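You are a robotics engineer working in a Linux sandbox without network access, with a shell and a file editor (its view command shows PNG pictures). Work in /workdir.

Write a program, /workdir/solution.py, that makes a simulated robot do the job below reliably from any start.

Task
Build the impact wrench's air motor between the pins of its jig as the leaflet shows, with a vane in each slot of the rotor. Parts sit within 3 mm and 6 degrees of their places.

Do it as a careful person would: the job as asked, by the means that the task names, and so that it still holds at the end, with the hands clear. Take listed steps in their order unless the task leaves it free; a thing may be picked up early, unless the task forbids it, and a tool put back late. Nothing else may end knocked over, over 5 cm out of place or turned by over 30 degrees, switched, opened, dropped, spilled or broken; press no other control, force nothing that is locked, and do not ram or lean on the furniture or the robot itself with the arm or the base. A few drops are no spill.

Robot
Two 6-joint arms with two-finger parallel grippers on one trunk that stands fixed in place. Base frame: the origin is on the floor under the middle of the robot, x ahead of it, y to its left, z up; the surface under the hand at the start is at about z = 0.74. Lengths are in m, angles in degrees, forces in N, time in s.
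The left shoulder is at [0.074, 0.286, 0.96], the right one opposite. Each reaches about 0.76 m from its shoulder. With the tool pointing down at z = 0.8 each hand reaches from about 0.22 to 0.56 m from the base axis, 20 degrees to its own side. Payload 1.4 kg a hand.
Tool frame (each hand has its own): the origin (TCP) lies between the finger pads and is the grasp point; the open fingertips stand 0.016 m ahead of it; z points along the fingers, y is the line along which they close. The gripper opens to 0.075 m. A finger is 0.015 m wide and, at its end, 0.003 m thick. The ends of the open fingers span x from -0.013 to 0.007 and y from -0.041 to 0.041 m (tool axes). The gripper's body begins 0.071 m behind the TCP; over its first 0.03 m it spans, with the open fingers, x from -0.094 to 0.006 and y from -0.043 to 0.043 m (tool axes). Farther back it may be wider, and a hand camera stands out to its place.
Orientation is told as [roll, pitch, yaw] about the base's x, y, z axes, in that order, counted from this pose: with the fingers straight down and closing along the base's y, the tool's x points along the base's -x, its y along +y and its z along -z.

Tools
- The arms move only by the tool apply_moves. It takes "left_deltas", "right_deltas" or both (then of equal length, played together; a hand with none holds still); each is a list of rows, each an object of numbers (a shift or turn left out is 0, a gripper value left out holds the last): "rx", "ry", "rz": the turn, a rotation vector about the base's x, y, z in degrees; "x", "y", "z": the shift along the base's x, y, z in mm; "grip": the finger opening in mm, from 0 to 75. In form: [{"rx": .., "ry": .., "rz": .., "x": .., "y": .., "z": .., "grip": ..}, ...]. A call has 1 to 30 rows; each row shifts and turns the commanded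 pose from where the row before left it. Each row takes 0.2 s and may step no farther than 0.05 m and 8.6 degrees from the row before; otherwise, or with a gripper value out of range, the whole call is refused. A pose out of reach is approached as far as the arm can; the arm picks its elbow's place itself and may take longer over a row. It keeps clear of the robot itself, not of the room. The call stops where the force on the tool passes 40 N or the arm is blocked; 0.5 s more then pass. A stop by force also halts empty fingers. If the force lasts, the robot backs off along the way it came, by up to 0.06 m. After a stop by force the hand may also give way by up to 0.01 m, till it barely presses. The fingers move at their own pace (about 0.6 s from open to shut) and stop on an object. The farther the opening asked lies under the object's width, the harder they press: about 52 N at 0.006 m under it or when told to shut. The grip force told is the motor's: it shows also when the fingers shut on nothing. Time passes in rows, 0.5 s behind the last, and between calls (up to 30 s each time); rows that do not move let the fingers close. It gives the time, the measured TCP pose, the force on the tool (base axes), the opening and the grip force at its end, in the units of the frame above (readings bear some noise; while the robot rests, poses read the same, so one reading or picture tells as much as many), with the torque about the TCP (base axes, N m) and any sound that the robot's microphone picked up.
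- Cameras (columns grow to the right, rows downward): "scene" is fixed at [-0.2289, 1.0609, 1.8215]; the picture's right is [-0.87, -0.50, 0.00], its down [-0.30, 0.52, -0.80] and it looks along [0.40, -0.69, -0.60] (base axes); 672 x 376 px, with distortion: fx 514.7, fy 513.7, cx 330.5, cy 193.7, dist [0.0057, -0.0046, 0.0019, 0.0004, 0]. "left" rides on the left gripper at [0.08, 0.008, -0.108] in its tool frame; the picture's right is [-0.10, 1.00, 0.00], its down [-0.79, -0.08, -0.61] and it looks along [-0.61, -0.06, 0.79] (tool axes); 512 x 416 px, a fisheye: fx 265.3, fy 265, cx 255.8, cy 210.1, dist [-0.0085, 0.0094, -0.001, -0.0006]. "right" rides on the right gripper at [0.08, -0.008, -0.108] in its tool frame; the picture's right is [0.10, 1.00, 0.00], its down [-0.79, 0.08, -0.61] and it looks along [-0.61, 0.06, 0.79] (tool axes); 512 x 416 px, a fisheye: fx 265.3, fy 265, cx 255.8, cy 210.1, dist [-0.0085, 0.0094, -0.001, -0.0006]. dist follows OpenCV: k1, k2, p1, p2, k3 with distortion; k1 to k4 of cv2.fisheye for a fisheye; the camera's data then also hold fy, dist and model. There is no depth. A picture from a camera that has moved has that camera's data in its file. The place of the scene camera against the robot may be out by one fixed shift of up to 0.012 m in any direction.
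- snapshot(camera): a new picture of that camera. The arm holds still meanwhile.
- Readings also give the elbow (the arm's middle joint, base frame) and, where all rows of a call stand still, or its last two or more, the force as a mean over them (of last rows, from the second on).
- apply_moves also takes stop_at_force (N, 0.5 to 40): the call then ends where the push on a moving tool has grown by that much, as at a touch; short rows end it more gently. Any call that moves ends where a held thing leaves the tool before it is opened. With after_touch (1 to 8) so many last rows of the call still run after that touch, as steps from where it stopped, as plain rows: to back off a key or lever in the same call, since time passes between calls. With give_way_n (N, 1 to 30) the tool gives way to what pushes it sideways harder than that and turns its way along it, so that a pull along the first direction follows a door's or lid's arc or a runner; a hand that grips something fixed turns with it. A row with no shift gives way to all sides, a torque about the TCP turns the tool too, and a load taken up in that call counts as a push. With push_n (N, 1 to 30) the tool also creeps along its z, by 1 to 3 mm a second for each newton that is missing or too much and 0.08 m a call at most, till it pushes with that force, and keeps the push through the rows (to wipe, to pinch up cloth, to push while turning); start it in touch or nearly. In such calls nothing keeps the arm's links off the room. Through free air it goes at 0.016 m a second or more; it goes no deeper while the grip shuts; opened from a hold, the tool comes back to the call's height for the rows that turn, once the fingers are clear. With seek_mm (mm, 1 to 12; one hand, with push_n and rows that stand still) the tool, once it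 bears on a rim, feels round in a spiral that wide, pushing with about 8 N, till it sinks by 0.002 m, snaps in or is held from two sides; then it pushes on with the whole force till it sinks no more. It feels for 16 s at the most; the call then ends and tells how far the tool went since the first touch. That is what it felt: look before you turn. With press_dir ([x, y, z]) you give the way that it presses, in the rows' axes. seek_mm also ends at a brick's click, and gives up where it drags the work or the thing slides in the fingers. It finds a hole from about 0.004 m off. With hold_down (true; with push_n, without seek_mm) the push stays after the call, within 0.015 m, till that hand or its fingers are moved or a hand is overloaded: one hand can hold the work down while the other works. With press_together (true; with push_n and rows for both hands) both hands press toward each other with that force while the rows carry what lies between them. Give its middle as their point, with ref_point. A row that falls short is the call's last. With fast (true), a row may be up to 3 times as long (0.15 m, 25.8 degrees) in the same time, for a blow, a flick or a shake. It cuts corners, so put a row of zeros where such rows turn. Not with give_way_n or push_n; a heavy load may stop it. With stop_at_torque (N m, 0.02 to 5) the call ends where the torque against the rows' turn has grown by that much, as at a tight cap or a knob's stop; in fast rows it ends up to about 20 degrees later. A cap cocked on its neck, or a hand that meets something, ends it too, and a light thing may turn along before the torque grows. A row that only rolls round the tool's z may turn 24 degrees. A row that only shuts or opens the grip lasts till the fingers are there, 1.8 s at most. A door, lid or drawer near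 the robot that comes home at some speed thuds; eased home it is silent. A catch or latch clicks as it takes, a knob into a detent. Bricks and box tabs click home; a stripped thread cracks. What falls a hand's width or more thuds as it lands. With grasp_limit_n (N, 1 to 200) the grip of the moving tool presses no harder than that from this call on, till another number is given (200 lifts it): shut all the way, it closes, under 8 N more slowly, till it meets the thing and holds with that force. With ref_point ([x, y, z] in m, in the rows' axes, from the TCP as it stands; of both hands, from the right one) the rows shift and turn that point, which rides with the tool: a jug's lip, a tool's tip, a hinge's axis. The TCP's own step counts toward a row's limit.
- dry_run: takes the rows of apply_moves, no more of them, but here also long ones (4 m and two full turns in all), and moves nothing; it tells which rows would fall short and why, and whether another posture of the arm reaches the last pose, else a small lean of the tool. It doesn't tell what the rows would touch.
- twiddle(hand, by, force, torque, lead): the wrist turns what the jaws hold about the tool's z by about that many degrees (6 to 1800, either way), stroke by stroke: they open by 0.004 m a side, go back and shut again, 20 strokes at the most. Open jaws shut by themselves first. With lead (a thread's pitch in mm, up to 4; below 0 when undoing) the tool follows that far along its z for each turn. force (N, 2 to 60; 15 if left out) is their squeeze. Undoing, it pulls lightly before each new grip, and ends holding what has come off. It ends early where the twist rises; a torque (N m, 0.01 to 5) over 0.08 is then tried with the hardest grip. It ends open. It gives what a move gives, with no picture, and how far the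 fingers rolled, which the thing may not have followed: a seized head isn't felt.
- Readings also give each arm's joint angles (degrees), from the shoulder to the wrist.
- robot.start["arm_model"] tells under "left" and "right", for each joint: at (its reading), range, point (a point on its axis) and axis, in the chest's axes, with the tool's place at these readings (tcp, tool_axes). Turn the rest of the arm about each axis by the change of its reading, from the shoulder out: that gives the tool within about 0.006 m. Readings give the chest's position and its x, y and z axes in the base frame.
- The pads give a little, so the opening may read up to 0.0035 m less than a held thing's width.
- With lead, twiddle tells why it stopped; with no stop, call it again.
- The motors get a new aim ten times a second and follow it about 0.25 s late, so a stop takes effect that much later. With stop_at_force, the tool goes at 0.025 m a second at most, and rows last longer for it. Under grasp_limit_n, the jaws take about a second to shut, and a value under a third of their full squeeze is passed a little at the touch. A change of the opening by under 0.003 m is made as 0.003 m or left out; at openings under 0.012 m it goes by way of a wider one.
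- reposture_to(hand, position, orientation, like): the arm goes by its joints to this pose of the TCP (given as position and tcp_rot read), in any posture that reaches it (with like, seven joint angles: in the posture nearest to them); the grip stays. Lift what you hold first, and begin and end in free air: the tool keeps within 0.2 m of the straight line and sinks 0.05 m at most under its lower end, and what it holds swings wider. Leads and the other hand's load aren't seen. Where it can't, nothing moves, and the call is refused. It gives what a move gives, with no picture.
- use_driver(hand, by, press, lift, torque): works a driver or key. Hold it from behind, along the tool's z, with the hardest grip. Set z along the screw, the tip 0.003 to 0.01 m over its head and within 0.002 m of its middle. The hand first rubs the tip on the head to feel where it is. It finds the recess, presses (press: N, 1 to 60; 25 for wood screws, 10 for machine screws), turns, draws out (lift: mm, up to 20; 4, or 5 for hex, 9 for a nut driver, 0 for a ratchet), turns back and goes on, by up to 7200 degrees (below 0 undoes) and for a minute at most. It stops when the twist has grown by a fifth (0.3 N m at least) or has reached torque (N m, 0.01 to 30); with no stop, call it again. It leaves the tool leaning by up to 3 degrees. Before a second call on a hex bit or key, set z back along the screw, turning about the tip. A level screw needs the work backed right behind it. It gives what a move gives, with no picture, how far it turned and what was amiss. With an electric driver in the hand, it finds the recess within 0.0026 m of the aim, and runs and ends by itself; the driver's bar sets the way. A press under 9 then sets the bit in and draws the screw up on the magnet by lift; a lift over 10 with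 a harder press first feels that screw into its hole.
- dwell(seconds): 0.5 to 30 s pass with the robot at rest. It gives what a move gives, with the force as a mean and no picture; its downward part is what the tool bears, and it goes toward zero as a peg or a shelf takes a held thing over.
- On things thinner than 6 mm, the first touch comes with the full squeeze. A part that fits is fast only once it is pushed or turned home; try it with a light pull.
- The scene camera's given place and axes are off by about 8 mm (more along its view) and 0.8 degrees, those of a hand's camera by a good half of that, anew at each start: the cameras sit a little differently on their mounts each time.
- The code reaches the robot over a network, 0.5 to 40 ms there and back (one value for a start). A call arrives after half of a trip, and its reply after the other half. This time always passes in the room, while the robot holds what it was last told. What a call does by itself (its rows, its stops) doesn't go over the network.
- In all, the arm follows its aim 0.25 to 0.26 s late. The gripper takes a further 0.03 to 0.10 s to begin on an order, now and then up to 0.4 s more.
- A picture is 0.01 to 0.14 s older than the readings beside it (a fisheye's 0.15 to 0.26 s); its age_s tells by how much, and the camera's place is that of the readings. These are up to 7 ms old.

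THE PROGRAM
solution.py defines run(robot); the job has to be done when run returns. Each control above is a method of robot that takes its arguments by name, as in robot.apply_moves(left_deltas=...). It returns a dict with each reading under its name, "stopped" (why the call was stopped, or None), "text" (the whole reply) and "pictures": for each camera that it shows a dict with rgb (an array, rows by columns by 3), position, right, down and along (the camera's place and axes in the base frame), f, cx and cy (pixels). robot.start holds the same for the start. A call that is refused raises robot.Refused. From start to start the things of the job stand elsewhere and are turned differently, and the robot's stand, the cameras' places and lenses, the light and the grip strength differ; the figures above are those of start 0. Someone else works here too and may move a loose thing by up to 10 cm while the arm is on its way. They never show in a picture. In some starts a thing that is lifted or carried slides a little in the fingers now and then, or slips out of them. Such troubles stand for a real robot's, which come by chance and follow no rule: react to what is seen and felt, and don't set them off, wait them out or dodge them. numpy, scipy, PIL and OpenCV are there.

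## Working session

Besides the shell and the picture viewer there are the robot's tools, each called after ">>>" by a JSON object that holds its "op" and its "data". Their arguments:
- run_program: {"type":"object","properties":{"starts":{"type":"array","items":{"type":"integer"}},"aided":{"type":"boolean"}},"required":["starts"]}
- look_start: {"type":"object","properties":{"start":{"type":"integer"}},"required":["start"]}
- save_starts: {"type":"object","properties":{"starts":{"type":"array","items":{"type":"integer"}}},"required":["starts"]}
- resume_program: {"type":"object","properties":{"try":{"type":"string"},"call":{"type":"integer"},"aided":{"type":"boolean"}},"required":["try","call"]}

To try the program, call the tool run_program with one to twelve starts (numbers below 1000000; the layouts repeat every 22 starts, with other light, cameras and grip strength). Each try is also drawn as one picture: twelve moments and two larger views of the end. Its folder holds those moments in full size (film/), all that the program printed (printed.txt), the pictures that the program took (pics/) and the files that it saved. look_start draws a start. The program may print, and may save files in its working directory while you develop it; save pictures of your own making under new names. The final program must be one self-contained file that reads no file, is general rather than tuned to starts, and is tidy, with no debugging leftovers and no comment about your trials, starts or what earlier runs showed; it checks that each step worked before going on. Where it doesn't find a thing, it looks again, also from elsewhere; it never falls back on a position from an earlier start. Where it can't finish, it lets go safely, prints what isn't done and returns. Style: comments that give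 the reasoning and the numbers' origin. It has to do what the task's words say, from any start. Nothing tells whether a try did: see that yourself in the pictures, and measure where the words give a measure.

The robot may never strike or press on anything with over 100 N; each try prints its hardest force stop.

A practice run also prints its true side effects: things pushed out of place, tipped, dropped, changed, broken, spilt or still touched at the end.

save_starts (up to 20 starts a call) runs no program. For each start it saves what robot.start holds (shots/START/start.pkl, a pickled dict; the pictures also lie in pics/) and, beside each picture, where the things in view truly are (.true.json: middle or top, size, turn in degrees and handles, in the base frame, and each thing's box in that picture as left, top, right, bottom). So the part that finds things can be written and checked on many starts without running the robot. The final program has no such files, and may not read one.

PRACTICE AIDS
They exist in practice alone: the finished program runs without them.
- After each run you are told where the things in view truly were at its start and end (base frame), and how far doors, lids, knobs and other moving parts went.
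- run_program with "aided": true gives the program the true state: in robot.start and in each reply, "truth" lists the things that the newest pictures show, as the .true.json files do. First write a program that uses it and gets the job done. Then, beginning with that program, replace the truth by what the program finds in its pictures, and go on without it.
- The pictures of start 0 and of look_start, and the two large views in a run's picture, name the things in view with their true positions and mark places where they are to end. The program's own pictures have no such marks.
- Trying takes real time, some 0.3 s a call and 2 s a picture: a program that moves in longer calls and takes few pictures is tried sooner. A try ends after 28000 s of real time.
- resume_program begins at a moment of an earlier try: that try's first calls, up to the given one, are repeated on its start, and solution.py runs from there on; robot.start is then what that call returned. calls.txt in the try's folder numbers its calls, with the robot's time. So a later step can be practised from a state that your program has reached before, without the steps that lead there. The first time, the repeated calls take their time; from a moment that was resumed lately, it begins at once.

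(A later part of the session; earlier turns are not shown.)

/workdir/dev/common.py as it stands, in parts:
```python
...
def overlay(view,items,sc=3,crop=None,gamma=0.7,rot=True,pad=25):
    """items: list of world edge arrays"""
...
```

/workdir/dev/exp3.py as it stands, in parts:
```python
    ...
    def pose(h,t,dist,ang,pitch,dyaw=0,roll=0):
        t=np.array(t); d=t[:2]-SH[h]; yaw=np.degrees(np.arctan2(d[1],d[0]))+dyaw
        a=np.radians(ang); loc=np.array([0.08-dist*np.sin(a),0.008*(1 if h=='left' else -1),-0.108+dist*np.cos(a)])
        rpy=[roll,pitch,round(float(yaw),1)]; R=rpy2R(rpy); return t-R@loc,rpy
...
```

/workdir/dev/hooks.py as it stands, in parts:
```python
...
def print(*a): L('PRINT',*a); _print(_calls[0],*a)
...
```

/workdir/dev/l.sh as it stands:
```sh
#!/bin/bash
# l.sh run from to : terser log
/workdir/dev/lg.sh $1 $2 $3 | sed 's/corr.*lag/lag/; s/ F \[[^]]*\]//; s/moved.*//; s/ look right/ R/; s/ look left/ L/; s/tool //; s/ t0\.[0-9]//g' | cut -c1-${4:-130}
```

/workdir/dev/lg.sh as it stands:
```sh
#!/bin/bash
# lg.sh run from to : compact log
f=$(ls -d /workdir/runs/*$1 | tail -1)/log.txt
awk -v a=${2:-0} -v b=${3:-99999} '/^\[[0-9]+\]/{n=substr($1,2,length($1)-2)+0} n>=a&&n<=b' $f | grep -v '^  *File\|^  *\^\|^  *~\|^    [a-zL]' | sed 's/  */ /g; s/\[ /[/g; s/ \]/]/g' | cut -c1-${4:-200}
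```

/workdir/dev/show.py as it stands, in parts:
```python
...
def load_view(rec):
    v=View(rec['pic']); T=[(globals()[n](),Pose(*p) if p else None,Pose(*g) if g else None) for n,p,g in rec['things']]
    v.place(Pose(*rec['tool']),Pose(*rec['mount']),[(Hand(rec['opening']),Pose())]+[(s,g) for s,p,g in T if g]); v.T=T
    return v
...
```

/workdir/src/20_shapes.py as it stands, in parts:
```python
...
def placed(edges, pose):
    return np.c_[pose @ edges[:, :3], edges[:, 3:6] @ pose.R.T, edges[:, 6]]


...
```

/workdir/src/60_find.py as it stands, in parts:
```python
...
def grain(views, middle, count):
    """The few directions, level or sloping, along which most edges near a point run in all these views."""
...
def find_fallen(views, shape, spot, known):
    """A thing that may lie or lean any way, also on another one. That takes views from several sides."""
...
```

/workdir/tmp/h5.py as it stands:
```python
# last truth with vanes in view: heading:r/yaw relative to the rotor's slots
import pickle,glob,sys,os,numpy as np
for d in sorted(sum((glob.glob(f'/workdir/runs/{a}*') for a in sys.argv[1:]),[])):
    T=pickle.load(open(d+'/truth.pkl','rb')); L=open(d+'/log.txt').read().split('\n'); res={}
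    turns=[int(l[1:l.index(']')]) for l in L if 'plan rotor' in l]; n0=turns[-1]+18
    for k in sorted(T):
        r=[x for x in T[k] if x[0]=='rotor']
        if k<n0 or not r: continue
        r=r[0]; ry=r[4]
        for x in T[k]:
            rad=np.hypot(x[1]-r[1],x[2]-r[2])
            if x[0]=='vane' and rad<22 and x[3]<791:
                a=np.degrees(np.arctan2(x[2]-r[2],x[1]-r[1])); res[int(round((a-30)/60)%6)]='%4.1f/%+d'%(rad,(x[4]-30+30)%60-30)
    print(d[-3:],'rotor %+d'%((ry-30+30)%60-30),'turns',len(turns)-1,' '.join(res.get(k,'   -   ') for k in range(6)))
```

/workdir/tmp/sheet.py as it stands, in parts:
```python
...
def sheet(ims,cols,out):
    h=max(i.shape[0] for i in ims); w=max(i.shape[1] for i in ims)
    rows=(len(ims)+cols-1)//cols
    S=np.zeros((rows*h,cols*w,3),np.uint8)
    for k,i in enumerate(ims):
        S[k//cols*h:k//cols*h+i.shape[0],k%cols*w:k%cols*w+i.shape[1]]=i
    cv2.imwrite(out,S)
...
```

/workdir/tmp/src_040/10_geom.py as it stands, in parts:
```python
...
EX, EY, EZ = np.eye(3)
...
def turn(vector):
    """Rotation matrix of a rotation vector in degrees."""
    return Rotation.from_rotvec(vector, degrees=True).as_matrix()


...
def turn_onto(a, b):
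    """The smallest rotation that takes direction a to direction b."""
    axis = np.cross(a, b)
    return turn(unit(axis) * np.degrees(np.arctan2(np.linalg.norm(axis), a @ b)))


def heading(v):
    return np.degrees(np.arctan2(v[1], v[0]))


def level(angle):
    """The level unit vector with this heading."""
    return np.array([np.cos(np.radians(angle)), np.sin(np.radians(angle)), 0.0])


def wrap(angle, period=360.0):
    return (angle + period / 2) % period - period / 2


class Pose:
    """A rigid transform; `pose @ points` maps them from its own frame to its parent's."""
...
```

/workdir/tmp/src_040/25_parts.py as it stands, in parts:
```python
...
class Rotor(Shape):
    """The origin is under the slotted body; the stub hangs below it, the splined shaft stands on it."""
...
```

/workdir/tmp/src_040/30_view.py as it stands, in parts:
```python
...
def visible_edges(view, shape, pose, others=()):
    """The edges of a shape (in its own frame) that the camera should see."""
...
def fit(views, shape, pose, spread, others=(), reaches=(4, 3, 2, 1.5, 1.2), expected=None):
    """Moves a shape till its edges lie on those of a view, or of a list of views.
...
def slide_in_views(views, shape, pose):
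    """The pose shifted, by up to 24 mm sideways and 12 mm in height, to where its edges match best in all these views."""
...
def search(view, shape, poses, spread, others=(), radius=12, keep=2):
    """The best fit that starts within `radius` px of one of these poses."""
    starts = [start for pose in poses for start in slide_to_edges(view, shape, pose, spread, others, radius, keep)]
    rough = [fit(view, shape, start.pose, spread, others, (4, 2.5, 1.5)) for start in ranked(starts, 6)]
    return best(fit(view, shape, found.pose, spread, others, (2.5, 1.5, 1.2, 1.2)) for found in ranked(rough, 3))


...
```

```bash
cd /workdir && cat dev/show.py | head -60; python dev/show.py 042_start287 3 500 109,112,115,118,121,160 
```

```text
# show.py run cols size which [zoom] : overlays of looks. which: comma list of call numbers or a:b ; zoom: class name to crop round
exec(open('/workdir/dev/common.py').read())
def load_view(rec):
    v=View(rec['pic']); T=[(globals()[n](),Pose(*p) if p else None,Pose(*g) if g else None) for n,p,g in rec['things']]
    v.place(Pose(*rec['tool']),Pose(*rec['mount']),[(Hand(rec['opening']),Pose())]+[(s,g) for s,p,g in T if g]); v.T=T
    return v
def draw(v,size,zoom=None,marks=True):
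    items=[]; crop=[0,0,512,416]; hand=v.hand; known=[(s,p) for s,p,g in v.T if p and not g]; pts=[]
    for s,p,g in v.T:
        if g: v.hand=hand[:1]; e=placed(visible_edges(v,s,v.tool@g,known),v.tool@g); v.hand=hand
        elif p: e=placed(visible_edges(v,s,p,[k for k in known if k[0] is not s]),p)
        else: continue
        if len(e):
            items.append(e)
            if zoom and (type(s).__name__ in zoom.split('+') or 'held' in zoom and g): pts.append(v.pixels(e[:,:3]))
    if zoom and zoom[0].isdigit(): crop=[int(x) for x in zoom.split(',')]
    elif pts:
        a=np.vstack(pts); c=(a.min(0)+a.max(0))/2; r=np.ptp(a,axis=0).max()/2+15
        crop=[*np.maximum(c-r,0).astype(int),*np.minimum(c+r,[512,416]).astype(int)]
    return overlay(v,items if marks else [],size,crop)
if __name__=='__main__':
    ims=[]
    for run in sys.argv[1].split(','):
        V=pickle.load(open(glob.glob(f'/workdir/runs/*{run}/views.pkl')[-1],'rb')); w=sys.argv[4]
        ns=[n for n in V if int(w.split(':')[0])<=n<=int(w.split(':')[1])] if ':' in w else [int(x) for x in w.split(',')]
        for n in ns:
            im=draw(load_view(V[n]),int(sys.argv[3]),sys.argv[5] if len(sys.argv)>5 and sys.argv[5]!='-' else None,len(sys.argv)<7); cv2.putText(im,f'{run[-6:]}:{n}',(4,14),0,.5,(0,255,255),1); ims.append(im)
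    sheet(ims,int(sys.argv[2]),'/workdir/tmp/a.png')
```

View /workdir/tmp/a.png

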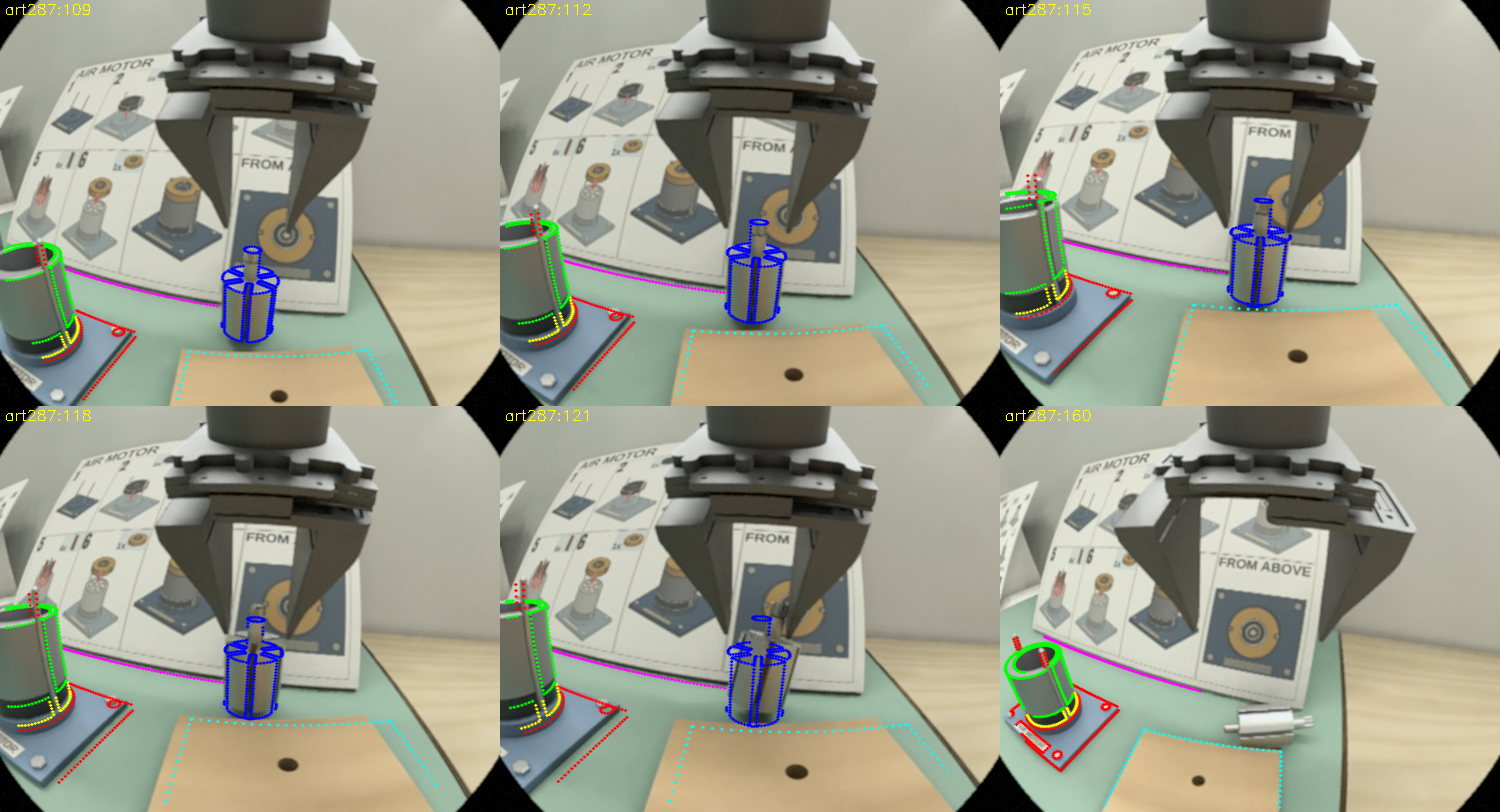

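```bash
cd /workdir && dev/l.sh 042_start293 300 445 170 | head -120
```

```text
[301] grip 0.47/51 [0.5 -0.1 0.4 0. -0. -0.]
[301] R A [-19.9 12.7 108.4] lag [-0. 2.1 -0.5] open 1.9 held [-11.2 8.2 69.1] y152.1
[301] see_seated rotor True 0.76/73 [-0.4 0.2 27.9] y151.0 
[301] miss [0.8 -1.8 -1.8 -0.2 -0. 1.1]
[304] grip 0.45/51 [0. 0.1 0. -0. 0. 0.]
[304] R A [-20.4 9.2 108.7] lag [-0.6 -1. -1.3] open 1.9 held [-11.9 4.5 69.4] y151.1
[304] see_seated rotor True 0.72/79 [-0.3 -0. 27.9] y151.6 
[304] miss [-0.2 1.5 -1.5 0.2 -0.1 -0.5]
[307] grip 0.58/40 [0. 0.1 0. -0. -0. -0.]
[307] R A [-20.7 10.6 106.8] lag [-1. 0.7 -2.8] open 1.9 held [-12. 6.2 67.5] y151.5
[307] see_seated rotor True 0.72/81 [-0.4 0.1 27.9] y151.1 
[307] miss [0.6 0.4 -3.4 -0.1 -0.1 0.4]
[310] grip 0.62/51 [0.4 -0. 0.3 0. -0. -0.]
[310] R A [-19.9 10.3 111.2] lag [-0.3 -0.1 -0.2] open 1.9 held [-11.1 5.7 71.4] y151.1
[310] see_seated rotor True 0.68/100 [-0.4 0.1 27.9] y151.5 
[310] miss [-0.4 0.2 0.6 0. 0.2 -0.4]
[310] >> lower [12.5 -0. 33.] y0.0
[313] R A [-19.5 10.1 101.2] lag [-0. -0.2 0.4] open 1.9 held [-10.8 5.7 61.4] y151.5
[313] see_seated rotor True 0.64/68 [-0.3 0.1 27.9] y151.4 
[313] miss [-0.6 0.2 0.5 -0.1 0. 0.1]
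[313] << lower 0.5
[313] >> seat [12.5 -0. 27.] y0.0
[313] >> lower [12.5 -0. 27.] y0.0
[316] R A [-19.6 10.2 97.1] lag [0.2 -0.4 1.8] open 1.9 held [-10.8 5.7 57.2] y151.6
[316] see_seated rotor True 0.64/52 [-0.1 0.1 27.9] y151.9 
[316] miss [-0.4 0.1 2.3 -0.1 0.1 -0.3]
[316] << lower 2.3
[316] >> lower [10.4 -0. 15.] y0.0
[319] R A [-19.8 10.4 86.3] lag [-1.8 0.5 3.] open 1.9 held [-11. 5.8 46.5] y152.0
[319] see_seated rotor False 0.54/37 [1.8 -0.9 30.1] y149.5 
[319] << TROUBLE lower the rotor is not to be seen
[322] grip 0.65/51 [0.1 0. 0. -0. 0. 0.]
[322] R A [-20.1 12.5 133.1] lag [0.1 -0.1 0.6] open 1.9 held [-11.5 7.8 93.2] y151.6
[322] >> enter [12.5 -0. 40.] y0.0
[322] >> align [12.5 -0. 43.] y0.0
[325] grip 0.56/51 [-0.5 -0. -0.5 0. -0. -0.]
[325] R A [-23.2 11.8 108.7] lag [-2. 0.2 -0.7] open 1.9 held [-14.5 7.4 69.4] y152.3
[325] see_seated rotor True 0.71/73 [-0.3 0.4 27.8] y151.4 
[325] miss [3.3 0.6 -1.4 0.1 -0. 0.9]
[328] grip 0.73/51 [-0. 0.1 -0. 0. -0. -0.]
[328] R A [-19.5 10.1 112.] lag [-1.2 -0.4 0.7] open 1.9 held [-10.6 5.3 73.] y151.5
[328] see_seated rotor True 0.69/106 [-0.3 0.2 27.9] y151.0 
[328] miss [-1. 0.5 2.1 0.3 0.4 0.5]
[331] grip 0.61/51 [0.1 -0.1 0.1 -0. -0. 0.]
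[331] R A [-18.4 12.9 111.1] lag [-0.3 2. 0.8] open 1.9 held [-9.9 8.3 71.9] y151.1
[331] see_seated rotor True 0.75/78 [-0.4 0.2 28.] y150.8 
[331] miss [-0.3 -2.5 0.9 -0.1 -0.2 0.3]
[334] grip 0.64/49 [-0.5 0.1 -0.4 -0. 0. -0.]
[334] R A [-19.6 10.6 111.6] lag [-0.7 0.2 1.2] open 1.9 held [-10.9 5.9 73.] y150.8
[334] see_seated rotor True 0.74/84 [-0.5 0.3 27.9] y151.8 
[334] miss [-0.6 -0.1 2.2 -0. 0.1 -1.1]
[334] >> lower [12.5 -0. 33.] y0.0
[337] R A [-19.5 10.5 97.7] lag [-0.1 0.4 -0.3] open 1.9 held [-10.8 6. 59.1] y151.7
[337] see_seated rotor True 0.69/46 [-0.5 0.2 27.8] y148.6 
[337] miss [-0.7 0.4 -1.7 0.1 -0. 3.1]
[337] << lower -1.7
[337] >> seat [12.5 -0. 27.] y0.0
[337] >> lower [12.5 -0. 27.] y0.0
[340] R A [-19.4 11.2 97.] lag [-0.6 -0.2 3.9] open 1.9 held [-10.9 6. 58.4] y148.9
[340] see_seated rotor True 0.65/54 [-0.2 0.1 28.] y151.6 
[340] miss [-0.3 -0.1 3.4 0.4 0.3 -2.8]
[340] << lower 3.4
[340] >> lower [12.5 -0. 24.] y0.0
[343] R A [-19.4 10.7 95.8] lag [-0.1 -0.4 5.4] open 1.9 held [-10.1 5.8 57.4] y151.6 t1.2
[343] see_seated rotor True 0.39/69 [0.2 -0. 28.2] y151.8 
[343] miss [-0.7 -0.2 5.2 0.1 1.2 -0.2]
[343] << lower 5.2
[343] >> lower [10.4 -0. 15.] y0.0
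[346] R A [-18.4 10. 86.7] lag [-1. 0.2 5.4] open 1.9 held [-9.5 5.3 48.1] y152.0
[346] see_seated rotor False 0.55/39 [3.5 3. 30.2] y146.2 
[346] << TROUBLE lower the rotor is not to be seen
[346] PRINT the rotor is not to be seen; looking again
[346] STEP ['vane'] 6 doubt
[348] >> set_down [-156. -190. 0.] y-91.3
[352] grip 0.52/49 [-0.4 0.4 -0.4 -0. -0. -0.]
[352] R A [-152.4 -202.2 57.4] lag [1.8 0.9 -0.6] open 1.9 held [-153. -193.3 19.2] y-90.9 t1.5
[353] >> let_go
[360] L A [-1.8 -2.3 118.4] lag [-1.1 -1.6 0.7] open 19.1 
[360] see_seated rotor True 0.67/153 [-0.1 -0.4 28.] y153.6 
[360] slot 154 None
[360] slot -146 None
[360] slot -86 None
[360] slot 34 -0.0
[360] slot 94 None
[363] L A [-1.2 -4.1 116.4] lag [-0.5 -3.9 -1.2] open 19.1 
[363] see_seated rotor True 0.72/157 [0. -0.4 28.1] y153.3 
[363] slot -27 None
[391] find rack True [-37.8 -147.5 3.3] y-90.3 cpu 81
[391] find bronze end plate True [39.9 175.1 1.7] y27.4 t1.1 cpu 83
[394] R A [-151.3 -196.5 121.8] lag [-0.9 -2. -0.8] open 75.0 
[394] see vane True 0.63/88 [-163.3 -194.8 -0.5] y-90.6 t1.5 
[394] STEP ['vane'] 6 
[394] plan vane left merit 110 pick yaw -91 lean 39 set yaw -30 lean 35 goal [10.3 -6.4 48.6] y-30.0 t5.0 0.3s
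[394] plan vane left merit 110 pick yaw -91 lean 39 set yaw -27 lean 35 goal [10.6 -5.8 48.6] y-26.7 t5.0 0.3s
[394] >> close_on
[399] L - [-163.9 -191.3 68.8] lag [-0.8 2.1 -2.1] open 23.9 
[399] see vane False 0.12/88 [-157.6 -194.8 -0.6] y-90.7 t1.5 
[399] << TROUBLE close_on the vane is not where it was
[399] PRINT the vane is not where it was; looking again
[399] STEP ['vane'] 6 doubt
[404] L A [-0.6 -1.9 119.1] lag [0.1 -0.4 1.3] open 23.9 
[404] see_seated rotor True 0.66/155 [-0. -0.6 28.1] y153.3 
[404] slot 153 None
[404] slot -147 None
[404] slot -87 None
[404] slot 33 0.3
[404] slot 93 None
[407] L A [-0.9 1.1 116.6] lag [0. 0.6 -1.7] open 23.9 
[407] see_seated rotor True 0.72/135 [-0.2 -0.3 28.2] y153.2 
[407] slot -27 None
[433] find rack True [-36.5 -147.3 1.5] y-90.4 t1.1 cpu 95
[433] find bronze end plate True [39.9 175. 1.6] y28.0 t1.0 cpu 97
[436] R A [-161. -193.9 114.3] lag [-1.1 0.1 -3.3] open 75.0 
[436] see vane True 0.66/88 [-168. -189. -0.1] y-89.4 t2.7 
[436] STEP ['vane'] 6 
[436] plan vane left merit 98 pick yaw -89 lean 47 set yaw -30 lean 45 goal [10.1 -6.2 52.7] y-30.0 t5.0 0.3s
[436] plan vane left merit 98 pick yaw -89 lean 47 set yaw -27 lean 45 goal [10.4 -5.6 52.7] y-26.8 t5.0 0.3s
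[436] >> close_on
[441] L - [-168.1 -184.9 68.7] lag [-0.2 2.2 -1.5] open 23.9 
[441] see vane False 0.10/88 [-157.1 -191.2 1.7] y-89.5 t2.7 
```

```bash
cd /workdir && dev/l.sh 042_start321 425 530 170 | head -70
```

```text
[425] shut at 9.2
[426] >> let_go
[430] R A [-2.1 -9.5 113.5] lag [-0.5 1.4 0.5] open 19.0 
[430] see_seated rotor True 0.70/142 [0.3 -0.8 27.9] y39.2 
[430] plan rotor left merit 76 pick yaw -61 lean 50 set yaw -10 lean 50 goal [0.3 -0.8 27.9] y90.0 0.2s
[430] >> close_on
[435] L A [-5.6 8.5 119.6] lag [-2.4 0.4 2.2] open 34.3 
[435] see_seated rotor True 0.73/120 [0.2 -0.1 28.1] y39.4 
[438] L A [-3.2 6. 96.3] lag [-1.3 -0.2 1.3] open 34.3 
[438] see_seated rotor True 0.45/104 [0.1 -0. 28.1] y38.6 
[441] L A [-2.8 8.6 85.6] lag [-0.6 0.4 -0.1] open 34.3 
[441] see_seated rotor True 0.68/42 [0.2 -0. 28.2] y38.6 
[444] L A [-3.9 7.1 89.1] lag [-0.6 0.2 1.6] open 34.3 
[444] see_seated rotor True 0.57/64 [0.5 -0.1 28.2] y39.1 
[445] shut at 9.2
[446] >> let_go
[450] L A [-9. -0.3 114.1] lag [-0.3 0.1 -2.1] open 19.0 
[450] see_seated rotor True 0.79/138 [-0.1 -0.2 28.1] y89.7 
[450] STEP ['vane'] 3 
[450] plan vane right merit 105 pick yaw 96 lean 46 set yaw 30 lean 40 goal [10.2 5.7 48.6] y-150.0 t5.0 0.3s
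[450] plan vane right merit 105 pick yaw 96 lean 46 set yaw 30 lean 40 goal [10.2 5.7 48.6] y-150.3 t5.0 0.3s
[450] >> close_on
[455] R A [-98.8 -144.9 78.9] lag [-0.7 0.4 1.8] open 24.1 
[455] see rack True 0.62/130 [-34.4 -166.3 0.9] y-83.5 
[455] see vane False
[455] << TROUBLE close_on the vane is not where it was
[455] PRINT the vane is not where it was; looking again
[455] STEP ['vane'] 3 doubt
[460] R A [-1.2 1.3 118.5] lag [-2.2 1.9 1.1] open 24.1 
[460] see_seated rotor True 0.73/179 [0.2 -0.4 28.1] y90.4 
[460] slot 90 2.7
[460] slot 150 1.3
[460] slot -150 1.2
[460] slot -90 2.0
[460] slot -30 None
[460] slot 30 None
[488] find rack True [-33.6 -165.5 -0.8] y-83.3 cpu 77
[488] find bronze end plate True [48. 211.4 2.1] y-68.8 t1.7 cpu 79
[488] STEP ['vane'] 3 
[488] plan vane right merit 80 pick yaw 97 lean 44 set yaw 30 lean 40 goal [10.5 5.5 48.7] y-150.0 t5.0 0.3s
[488] plan vane right merit 80 pick yaw 97 lean 44 set yaw 30 lean 40 goal [10.5 5.6 48.7] y-149.6 t5.0 0.3s
[488] >> close_on
[492] R A [-103.8 -140.8 74.7] lag [-3.2 1.1 0.2] open 24.1 
[492] see rack True 0.61/127 [-35. -166.7 1.6] y-83.5 
[492] see vane False
[492] << TROUBLE close_on the vane is not where it was
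[492] PRINT the vane is not where it was; looking again
[492] STEP ['vane'] 3 doubt
[497] R A [-0.6 -0.7 118.8] lag [-1.9 0.2 1.] open 24.1 
[497] see_seated rotor True 0.76/179 [0.1 -0.5 28.1] y90.1 
[497] slot 90 2.8
[497] slot 150 1.3
[497] slot -150 1.2
[497] slot -90 2.0
[497] slot -30 None
[497] slot 30 None
[524] find rack True [-34.9 -165.7 2.] y-83.3 cpu 88
[524] find bronze end plate True [47.4 211.9 2.1] y-68.4 t1.2 cpu 90
[524] STEP ['vane'] 3 
[524] plan vane right merit 56 pick yaw 97 lean 45 set yaw 30 lean 40 goal [10.4 5.5 48.6] y-150.0 t5.0 0.3s
[524] plan vane right merit 56 pick yaw 97 lean 45 set yaw 30 lean 40 goal [10.4 5.5 48.6] y-149.9 t5.0 0.3s
[524] >> close_on
[528] R A [-101.8 -140.9 80.] lag [-0.5 1.3 2.2] open 24.5 
[528] see rack True 0.62/128 [-34.9 -166.2 1.] y-83.6 
[528] see vane False
[528] << TROUBLE close_on the vane is not where it was
[528] PRINT the vane is not where it was; looking again
[528] STEP ['vane'] 3 doubt
```

```bash
cd /workdir && python dev/show.py 042_start321 2 600 455,492; cp tmp/a.png tmp/b.png; python dev/show.py 042_start293 3 500 316,319,346,394,399,441
```

```text
(no output)
```

View /workdir/tmp/b.png

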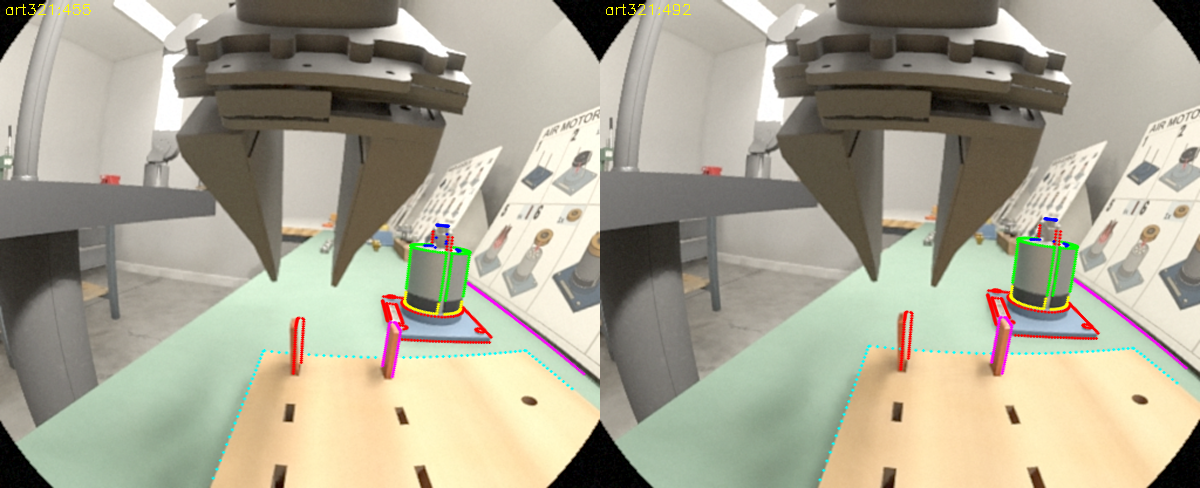

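View /workdir/tmp/a.png

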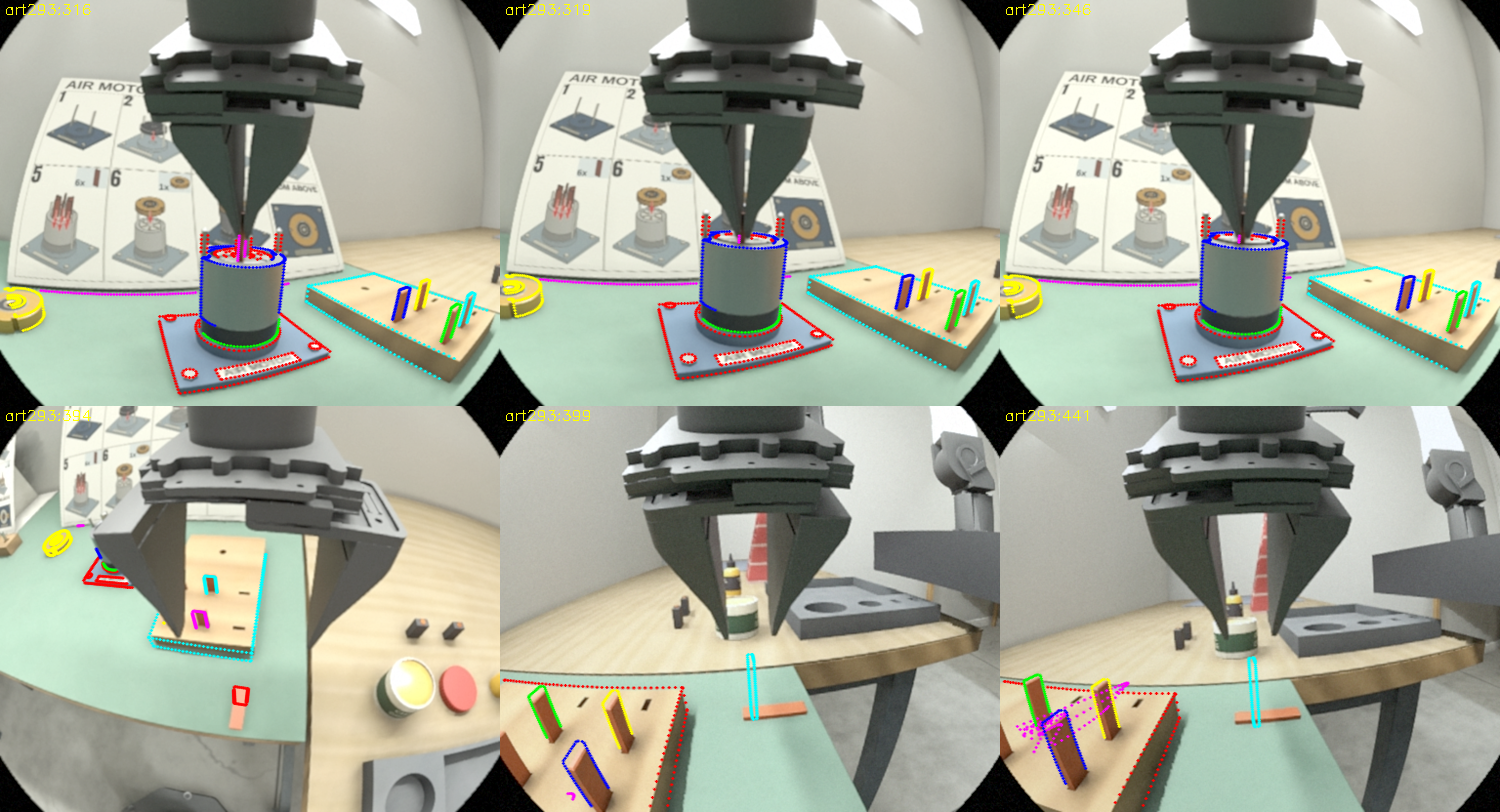

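```bash
cd /workdir && python dev/show.py 042_start287 3 500 160,163,166,324,327,330 - nomarks; cat dev/common.py; cat dev/ed.py; cat tmp/h3.py; python tmp/h3.py 042; python tmp/h5.py 042
```

```text
import sys, glob, pickle, json, os
sys.path.insert(0,'/workdir/tmp'); sys.path.insert(0,'/workdir/dev')
from sheet import sheet
for _f in sorted(glob.glob('/workdir/src/*.py')): exec(compile(open(_f).read(),_f,'exec'))
exec(open('/workdir/dev/data.py').read())
np.set_printoptions(precision=2,suppress=True,linewidth=170)
def overlay(view,items,sc=3,crop=None,gamma=0.7,rot=True,pad=25):
    """items: list of world edge arrays"""
    pts=[view.pixels(e[:,:3]) for e in items]
    if crop is None:
        a=np.vstack(pts); lo=np.maximum(a.min(0)-pad,0).astype(int); hi=np.minimum(a.max(0)+pad,[512,416]).astype(int); crop=[*lo,*hi]
    im=(255*(view.rgb[crop[1]:crop[3],crop[0]:crop[2],::-1]/255)**gamma).astype(np.uint8)
    if sc is None or sc>20: sc=min(8,(sc or 600)/max(im.shape[:2]))
    im=cv2.resize(im,None,fx=sc,fy=sc,interpolation=cv2.INTER_CUBIC)
    cols=[(0,0,255),(255,0,255),(255,255,0),(0,255,255),(0,255,0),(255,0,0)]
    for k,p in enumerate(pts):
        for q in p: cv2.circle(im,tuple((((q-crop[:2]+.5)*sc-.5)*16).astype(int)),14,cols[k%6],-1,cv2.LINE_AA,4)
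    return cv2.rotate(im,cv2.ROTATE_180) if rot else im
from kin import rpy2R
def mount0(h):
    sg=1 if h=='left' else -1
    return Pose([80,7.7*sg,-108.3],Rotation.from_matrix(np.array([[-97*sg,995,0],[-787,-77*sg,-612],[-609,-60*sg,791]]).T/1000).as_matrix())
def fit_dims(cls,names,obs,iters=(2,1.5,1.5,1.2,1.2,1.2),prior=.5):
    """obs: list of [view, pose, others]"""
    def make(d):
        s=cls.__new__(cls); s.__dict__.update(zip(names,d)); s.__init__(); return s
    d=np.array([getattr(cls,n) for n in names],float)
    for reach in iters:
        H=np.eye(len(d))*prior; g=np.zeros(len(d)); K=[]; rs=[]; sh=make(d); shs=[make(d+1e-4*e) for e in np.eye(len(d))]
        for v,pose,others in obs:
            eye=pose.inv()@v.pose.p; e=sh.edges(eye); P=pose@e[:,:3]
            keep=v.shows(v.pixels(P))&~hidden(P,v.pose.p,[(sh,pose)],-.3)&~hidden(P,v.pose.p,others,.8)
            off,B,clear=edge_equations(v,placed(e,pose),pose.p,reach); w=np.sqrt(clear)*keep/(1+(off/(.4*reach))**2)
            def dP(s):
                e2=s.edges(eye)
                return ((e2[:,:3]-e[:,:3])@pose.R.T/1e-4*B[:,:3]).sum(1) if len(e2)==len(e) else np.zeros(len(e))
            A=np.column_stack([dP(s) for s in shs])*w[:,None]; B=B*w[:,None]; r=off*w; rs.append(off[keep&(clear>.6)])
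            Bi=np.linalg.solve(B.T@B+np.eye(6)*.2,B.T); Ap=A-B@Bi@A; H+=Ap.T@Ap; g+=Ap.T@(r-B@Bi@r); K.append((A,Bi,r))
        dd=np.linalg.solve(H,g); d=d+dd
        for o,(A,Bi,r) in zip(obs,K): y=Bi@(r-A@dd); o[1]=o[1].moved(y[:3],y[3:])
    print(cls.__name__,dict(zip(names,d.round(2).tolist())),'med',np.median(np.abs(np.concatenate(rs))).round(3))
    return make(d)
def sub(p,a,b):
    import glob
    p=glob.glob(f'/workdir/src/{p}*')[0] if '/' not in p else p
    s=open(p).read(); assert s.count(a)==1,(p,a,s.count(a)); open(p,'w').write(s.replace(a,b))
def cut(p,a,b,new):
    import glob
    p=glob.glob(f'/workdir/src/{p}*')[0] if '/' not in p else p
    s=open(p).read(); assert s.count(a)==1,(p,a,s.count(a)); i=s.index(a); j=s.index(b,i+len(a)) if b else len(s); open(p,'w').write(s[:i]+new+s[j:])
# landing of each vane: way, depth, lean, lowers, truth radius after release
import pickle,glob,sys,re,os,numpy as np
for d in sorted(sum((glob.glob(f'/workdir/runs/{a}*') for a in sys.argv[1:]),[])):
    L=open(d+'/log.txt').read().split('\n'); T=pickle.load(open(d+'/truth.pkl','rb')); row=[]; plan=None
    for i,l in enumerate(L):
        if 'plan vane' in l and 'goal' in l: plan=l; lows=0
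        if '>> lower' in l and plan: lows+=1
        if 'STEP' in l: plan=None
        if '>> let_go' in l and plan and lows:
            n=int(l[1:l.index(']')]); g=[float(x) for x in re.search(r'goal \[(.*?)\]',plan).group(1).split()]; way=np.degrees(np.arctan2(g[1],g[0])); lean=re.findall(r'lean (-?\d+)',plan)[1]; r='  - '; m='  - '
            for k in sorted(k for k in T if k>n)[:4]:
                c=[x[1:3] for x in T[k] if x[0]=='rotor']
                v=[np.hypot(x[1]-c[0][0],x[2]-c[0][1]) for x in T[k] if c and x[0]=='vane' and abs((np.degrees(np.arctan2(x[2]-c[0][1],x[1]-c[0][0]))-way+180)%360-180)<15 and np.hypot(x[1]-c[0][0],x[2]-c[0][1])<22]
                if v: r='%4.1f'%(v[0]-11.9); break
            for x in L[i:]:
                if 'STEP' in x: break
                if ' slot ' in x: m='%4s'%x.split()[-1]; break
            row.append('%4.0f d%2.0f l%2s n%d %s/%s'%(way,68-g[2],lean,lows,r,m)); plan=None
    print(d[-3:],'|'.join(row))
286   30 d26 l25 n3 -0.2/-0.2| -30 d22 l30 n3  1.1/ 2.0|  95 d20 l30 n3  0.1/ 0.3| -94 d16 l25 n3  1.1/ 1.0| 151 d25 l35 n3  0.6/ 1.3|-152 d25 l40 n3  1.5/ 1.2
287 
291   26 d26 l10 n3 -0.2/-0.2| -30 d25 l15 n3  1.1/ 1.3|  94 d20 l30 n6  2.1/ 2.1| -93 d16 l10 n3  0.1/ 1.0| 151 d25 l 5 n3 -0.2/ 0.3|-152 d25 l40 n14  1.1/ 1.0
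292   29 d20 l40 n3  4.2/ 4.1|  30 d16 l45 n3 -0.2/ 0.2| -29 d22 l30 n3  0.6/ 1.2|-148 d25 l35 n3  1.1/ 1.8|  31 d19 l40 n3 -0.2/-0.0|-152 d25 l35 n3  0.6/ 1.1
293   33 d20 l35 n3  0.6/ 0.1
296   28 d26 l20 n3 -0.2/-0.2| -29 d26 l20 n3  0.3/ 0.1|  89 d16 l20 n3  1.1/ 1.7| -93 d15 l25 n3  1.1/ 0.9| 151 d25 l 5 n3  0.6/ 0.7|-150 d25 l35 n6  1.5/ 1.8
300   30 d19 l35 n3 -0.2/ 0.3| -34 d20 l40 n3  5.6/ 5.6|  29 d20 l35 n3  1.1/ 1.6| -33 d19 l35 n3 -0.2/-0.3| 154 d25 l35 n6  0.6/ 1.3|  30 d19 l35 n3  0.6/ 1.5
321   26 d20 l40 n3  0.6/ 0.6|-152 d25 l35 n3  0.6/ 1.5| 151 d25 l50 n6  1.1/ 1.2|  30 d19 l40 n3  2.9/ 3.2
286 rotor -1 turns 0 12.5/+0 12.0/+0 13.0/-1 13.4/-2 13.0/-1 13.9/+0
287 rotor -1 turns 6    -       -       -       -       -       -   
291 rotor +1 turns 1 12.5/+1 14.0/+1 12.5/+1 13.0/+0 12.0/+0 13.9/+0
292 rotor -1 turns 3 12.5/-1 14.0/+1 13.0/+1 12.5/-1 13.0/+1 12.5/+1
293 rotor +2 turns 2 13.0/+2    -       -       -       -       -   
296 rotor -1 turns 0 11.7/+0 13.0/+0 12.5/-1 13.4/-3 12.0/-2 11.7/+1
300 rotor +0 turns 5 12.5/+0 14.0/+0 13.9/+0 12.5/+0 13.0/+1 13.9/+2
321 rotor +0 turns 5    -    15.0/+2 12.5/+1 13.0/+2 14.0/+2    -   
```

View /workdir/tmp/a.png

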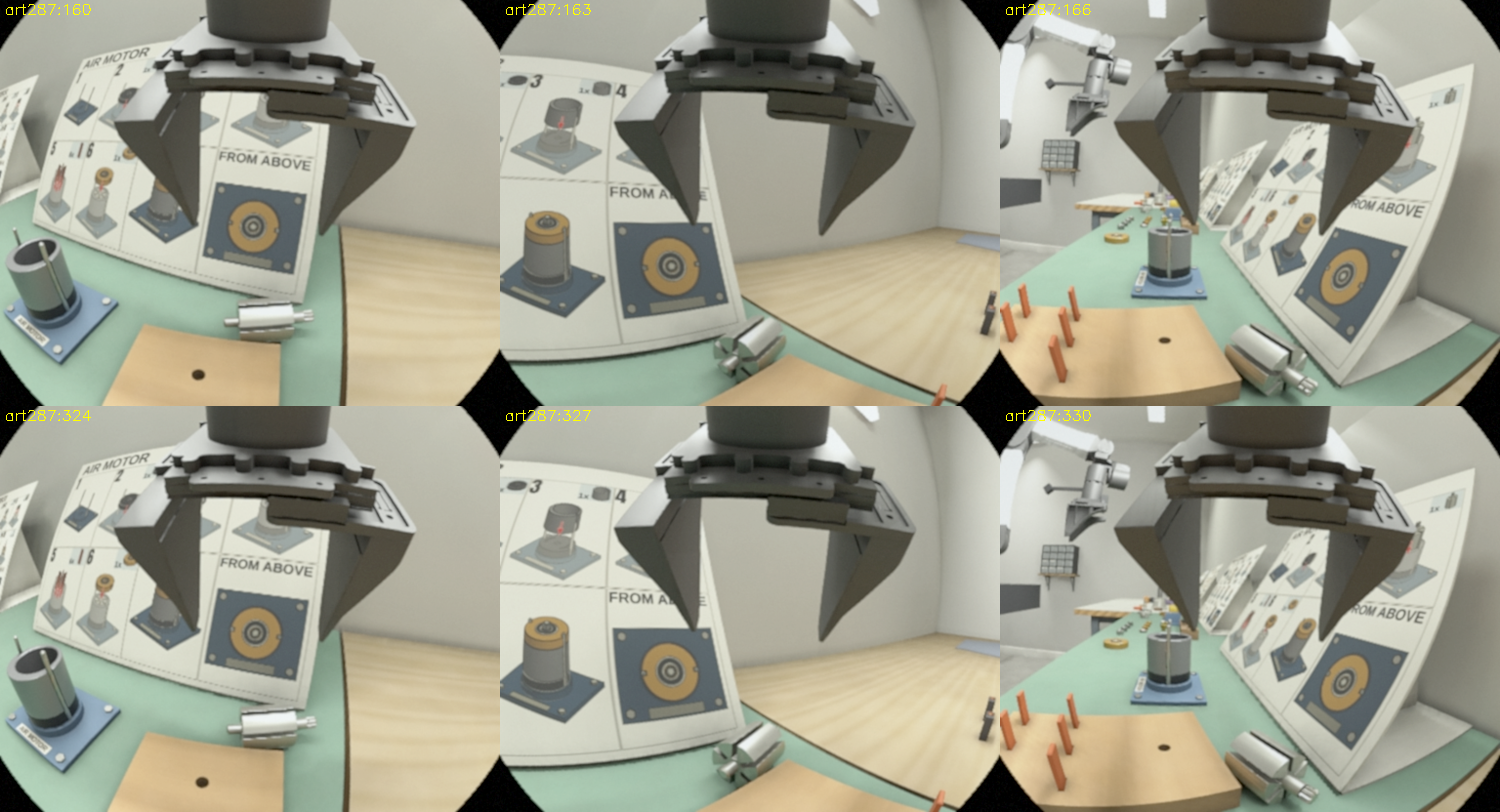

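```bash
cd /workdir && cat > tmp/q1.py <<'E'
import sys; sys.argv=['x']
__name__='x'
exec(open('/workdir/dev/show.py').read())
V=pickle.load(open('/workdir/runs/042_start287/views.pkl','rb'))
for ns in ((160,163,166),(324,327,330)):
    views=[load_view(V[n]) for n in ns]; known=[(s,p) for s,p,g in views[0].T if p and not g]
    R=Rotor(); ims=[]
    axis=level(-76)
    for v in views:
        poses=[Pose(np.array([63,-187,18])-axis*25,turn_onto(EZ,axis)@turn(EZ*s)) for s in (0,15,30,45)]
        f=search(v,R,poses,[8,8,2,2,2,5],known,20)
        print(v.tool.p,f.score,f.count,f.pose.p,f.pose.R[:,2],f.pose.yaw)
        ims.append(overlay(v,[placed(visible_edges(v,R,f.pose,known),f.pose)],450))
    f=find_fallen(views,R,Pose((52,-174,0)),known); print(f.score,f.pose.p,f.pose.R[:,2])
    for v in views: ims.append(overlay(v,[placed(visible_edges(v,R,f.pose,known),f.pose)],450))
    if ns[0]==160: sheet(ims,3,'/workdir/tmp/a.png')
E
python tmp/q1.py
```

```text
[  50.9  -175.02  119.6 ] 0.4056224326164017 189 [  53.17 -165.62   17.96] [ 0.25 -0.97 -0.01] 31.142310058156223
[  52.41 -174.11  118.92] 0.42562563917854457 211 [  52.98 -164.95   18.84] [ 0.29 -0.96  0.02] 46.52220311538779
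[  49.94 -176.22  114.31] 0.3720977686938466 292 [  55.9  -162.43   17.12] [ 0.3  -0.95 -0.04] 48.55460484365401
0.3952021980713506 [  55.45 -165.51   11.52] [ 0.27 -0.95  0.15]
[  51.65 -173.    120.53] 0.41971337303439665 193 [  54.69 -165.72   16.88] [ 0.25 -0.97  0.  ] 31.254733117478708
[  52.08 -174.19  118.3 ] 0.38169598946797134 211 [  55.49 -163.18   18.23] [ 0.3  -0.95 -0.01] 49.80351222639954
[  50.28 -174.49  115.36] 0.3850317103918345 286 [  56.34 -161.7    16.66] [ 0.3  -0.95 -0.04] 48.39958522274081
0.43683436306926776 [  68.   -204.26   17.75] [-0.29  0.95 -0.06]
```

View /workdir/tmp/a.png

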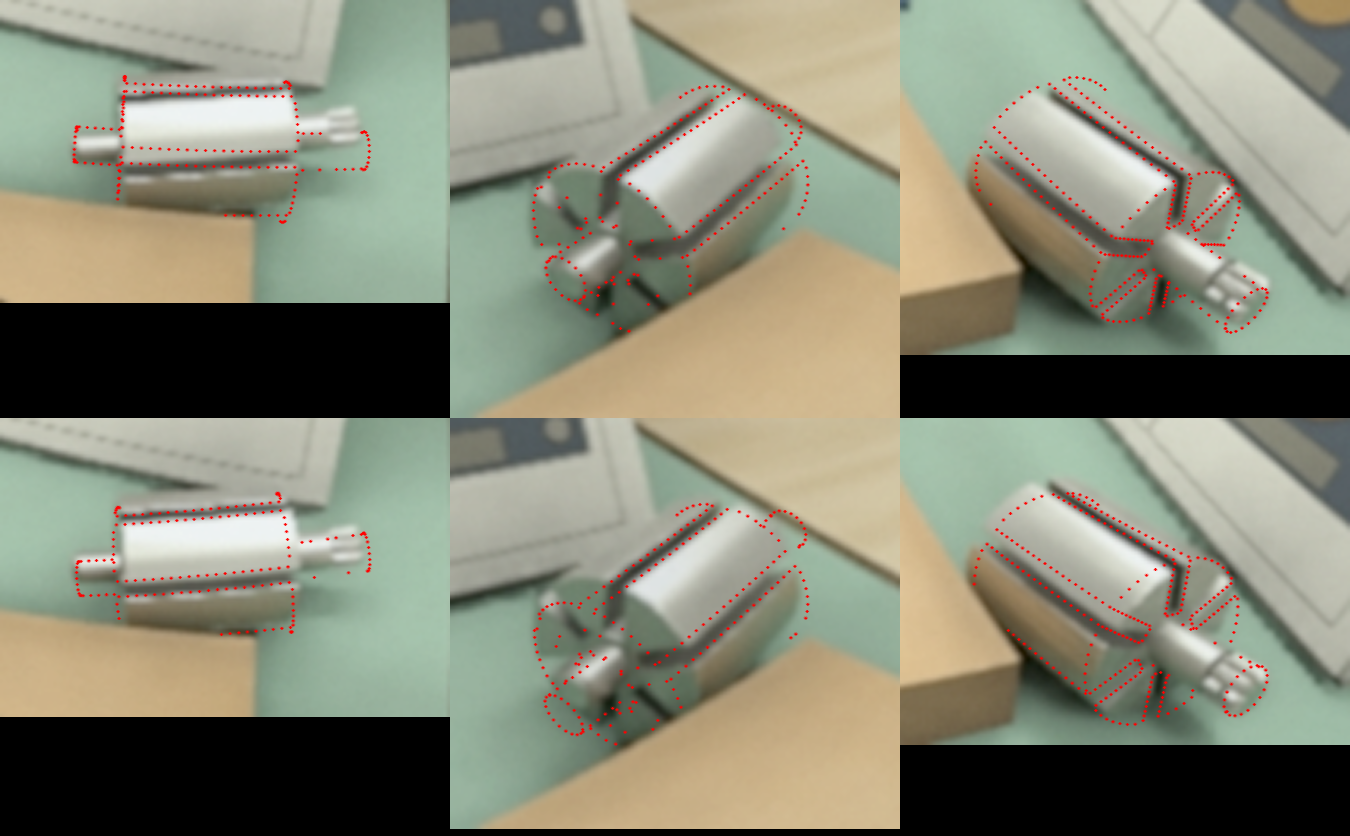

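```bash
cd /workdir && cat > tmp/q2.py <<'E'
import sys; sys.argv=['x']
__name__='x'
exec(open('/workdir/dev/show.py').read())
V=pickle.load(open('/workdir/runs/042_start287/views.pkl','rb'))
for ns in ((160,163,166),):
    views=[load_view(V[n]) for n in ns]; known=[(s,p) for s,p,g in views[0].T if p and not g]
    R=Rotor(); ims=[]; res=[]
    print(grain(views,np.array([52,-174,18.]),3))
    for h in range(-84,-55,4):
      for s in range(0,60,10):
        axis=level(h)
        st=slide_in_views(views,R,Pose(np.array([63,-187,18])-axis*25,turn_onto(EZ,axis)@turn(EZ*s)))
        f=fit(views,R,st.pose,[15,15,8,8,8,8],known,(4,3,2.5,2))
        g=[fit(v,R,f.pose,[1]*6,known,(2,1.2)) for v in views]
        res.append((np.mean([x.score for x in g]),h,s,st.score,f,g))
    res.sort(key=lambda r:-r[0])
    for r in res[:12]: print('%.2f %d %d %.2f'%r[:4],r[4].pose.p,'%.0f'%heading(r[4].pose.R[:,2]),r[4].pose.R[2,2].round(2),'%.0f'%wrap(r[4].pose.yaw,60),[round(x.score,2) for x in r[5]])
    for v,f in zip(views,res[0][5]): ims.append(overlay(v,[placed(visible_edges(v,R,f.pose,known),f.pose)],450))
    sheet(ims,3,'/workdir/tmp/a.png')
E
python tmp/q2.py
```

```text
[[ 0.03  0.91 -0.42]
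 [ 0.24 -0.96  0.17]
 [ 0.38  0.66 -0.64]]
0.50 -72 50 0.41 [  53.02 -164.64   18.39] -69 -0.03 -9 [np.float64(0.54), np.float64(0.52), np.float64(0.43)]
0.47 -68 50 0.49 [  53.03 -164.77   18.54] -69 -0.01 -10 [np.float64(0.54), np.float64(0.55), np.float64(0.32)]
0.46 -68 40 0.41 [  52.5  -165.37   16.45] -67 -0.03 -15 [np.float64(0.59), np.float64(0.51), np.float64(0.29)]
0.45 -64 50 0.43 [  52.08 -165.25   16.75] -67 0.0 -12 [np.float64(0.6), np.float64(0.47), np.float64(0.28)]
0.42 -64 40 0.37 [  50.83 -166.38   16.51] -64 -0.05 -14 [np.float64(0.48), np.float64(0.43), np.float64(0.35)]
0.42 -68 0 0.41 [  53.55 -164.83   18.07] -68 -0.0 -3 [np.float64(0.47), np.float64(0.42), np.float64(0.36)]
0.39 -72 0 0.38 [  56.26 -165.32   18.75] -72 0.02 -4 [np.float64(0.48), np.float64(0.41), np.float64(0.29)]
0.39 -72 40 0.42 [  52.32 -165.91   16.87] -72 -0.01 -21 [np.float64(0.43), np.float64(0.41), np.float64(0.33)]
0.39 -76 40 0.37 [  52.67 -165.91   16.91] -73 -0.01 -21 [np.float64(0.41), np.float64(0.41), np.float64(0.34)]
0.39 -64 0 0.41 [  51.29 -165.08   17.76] -65 0.01 -1 [np.float64(0.42), np.float64(0.4), np.float64(0.34)]
0.38 -68 30 0.36 [  51.88 -165.24   16.94] -67 -0.02 -25 [np.float64(0.52), np.float64(0.4), np.float64(0.23)]
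0.37 -68 10 0.39 [  56.81 -163.04   19.64] -68 -0.01 10 [np.float64(0.33), np.float64(0.4), np.float64(0.37)]
```

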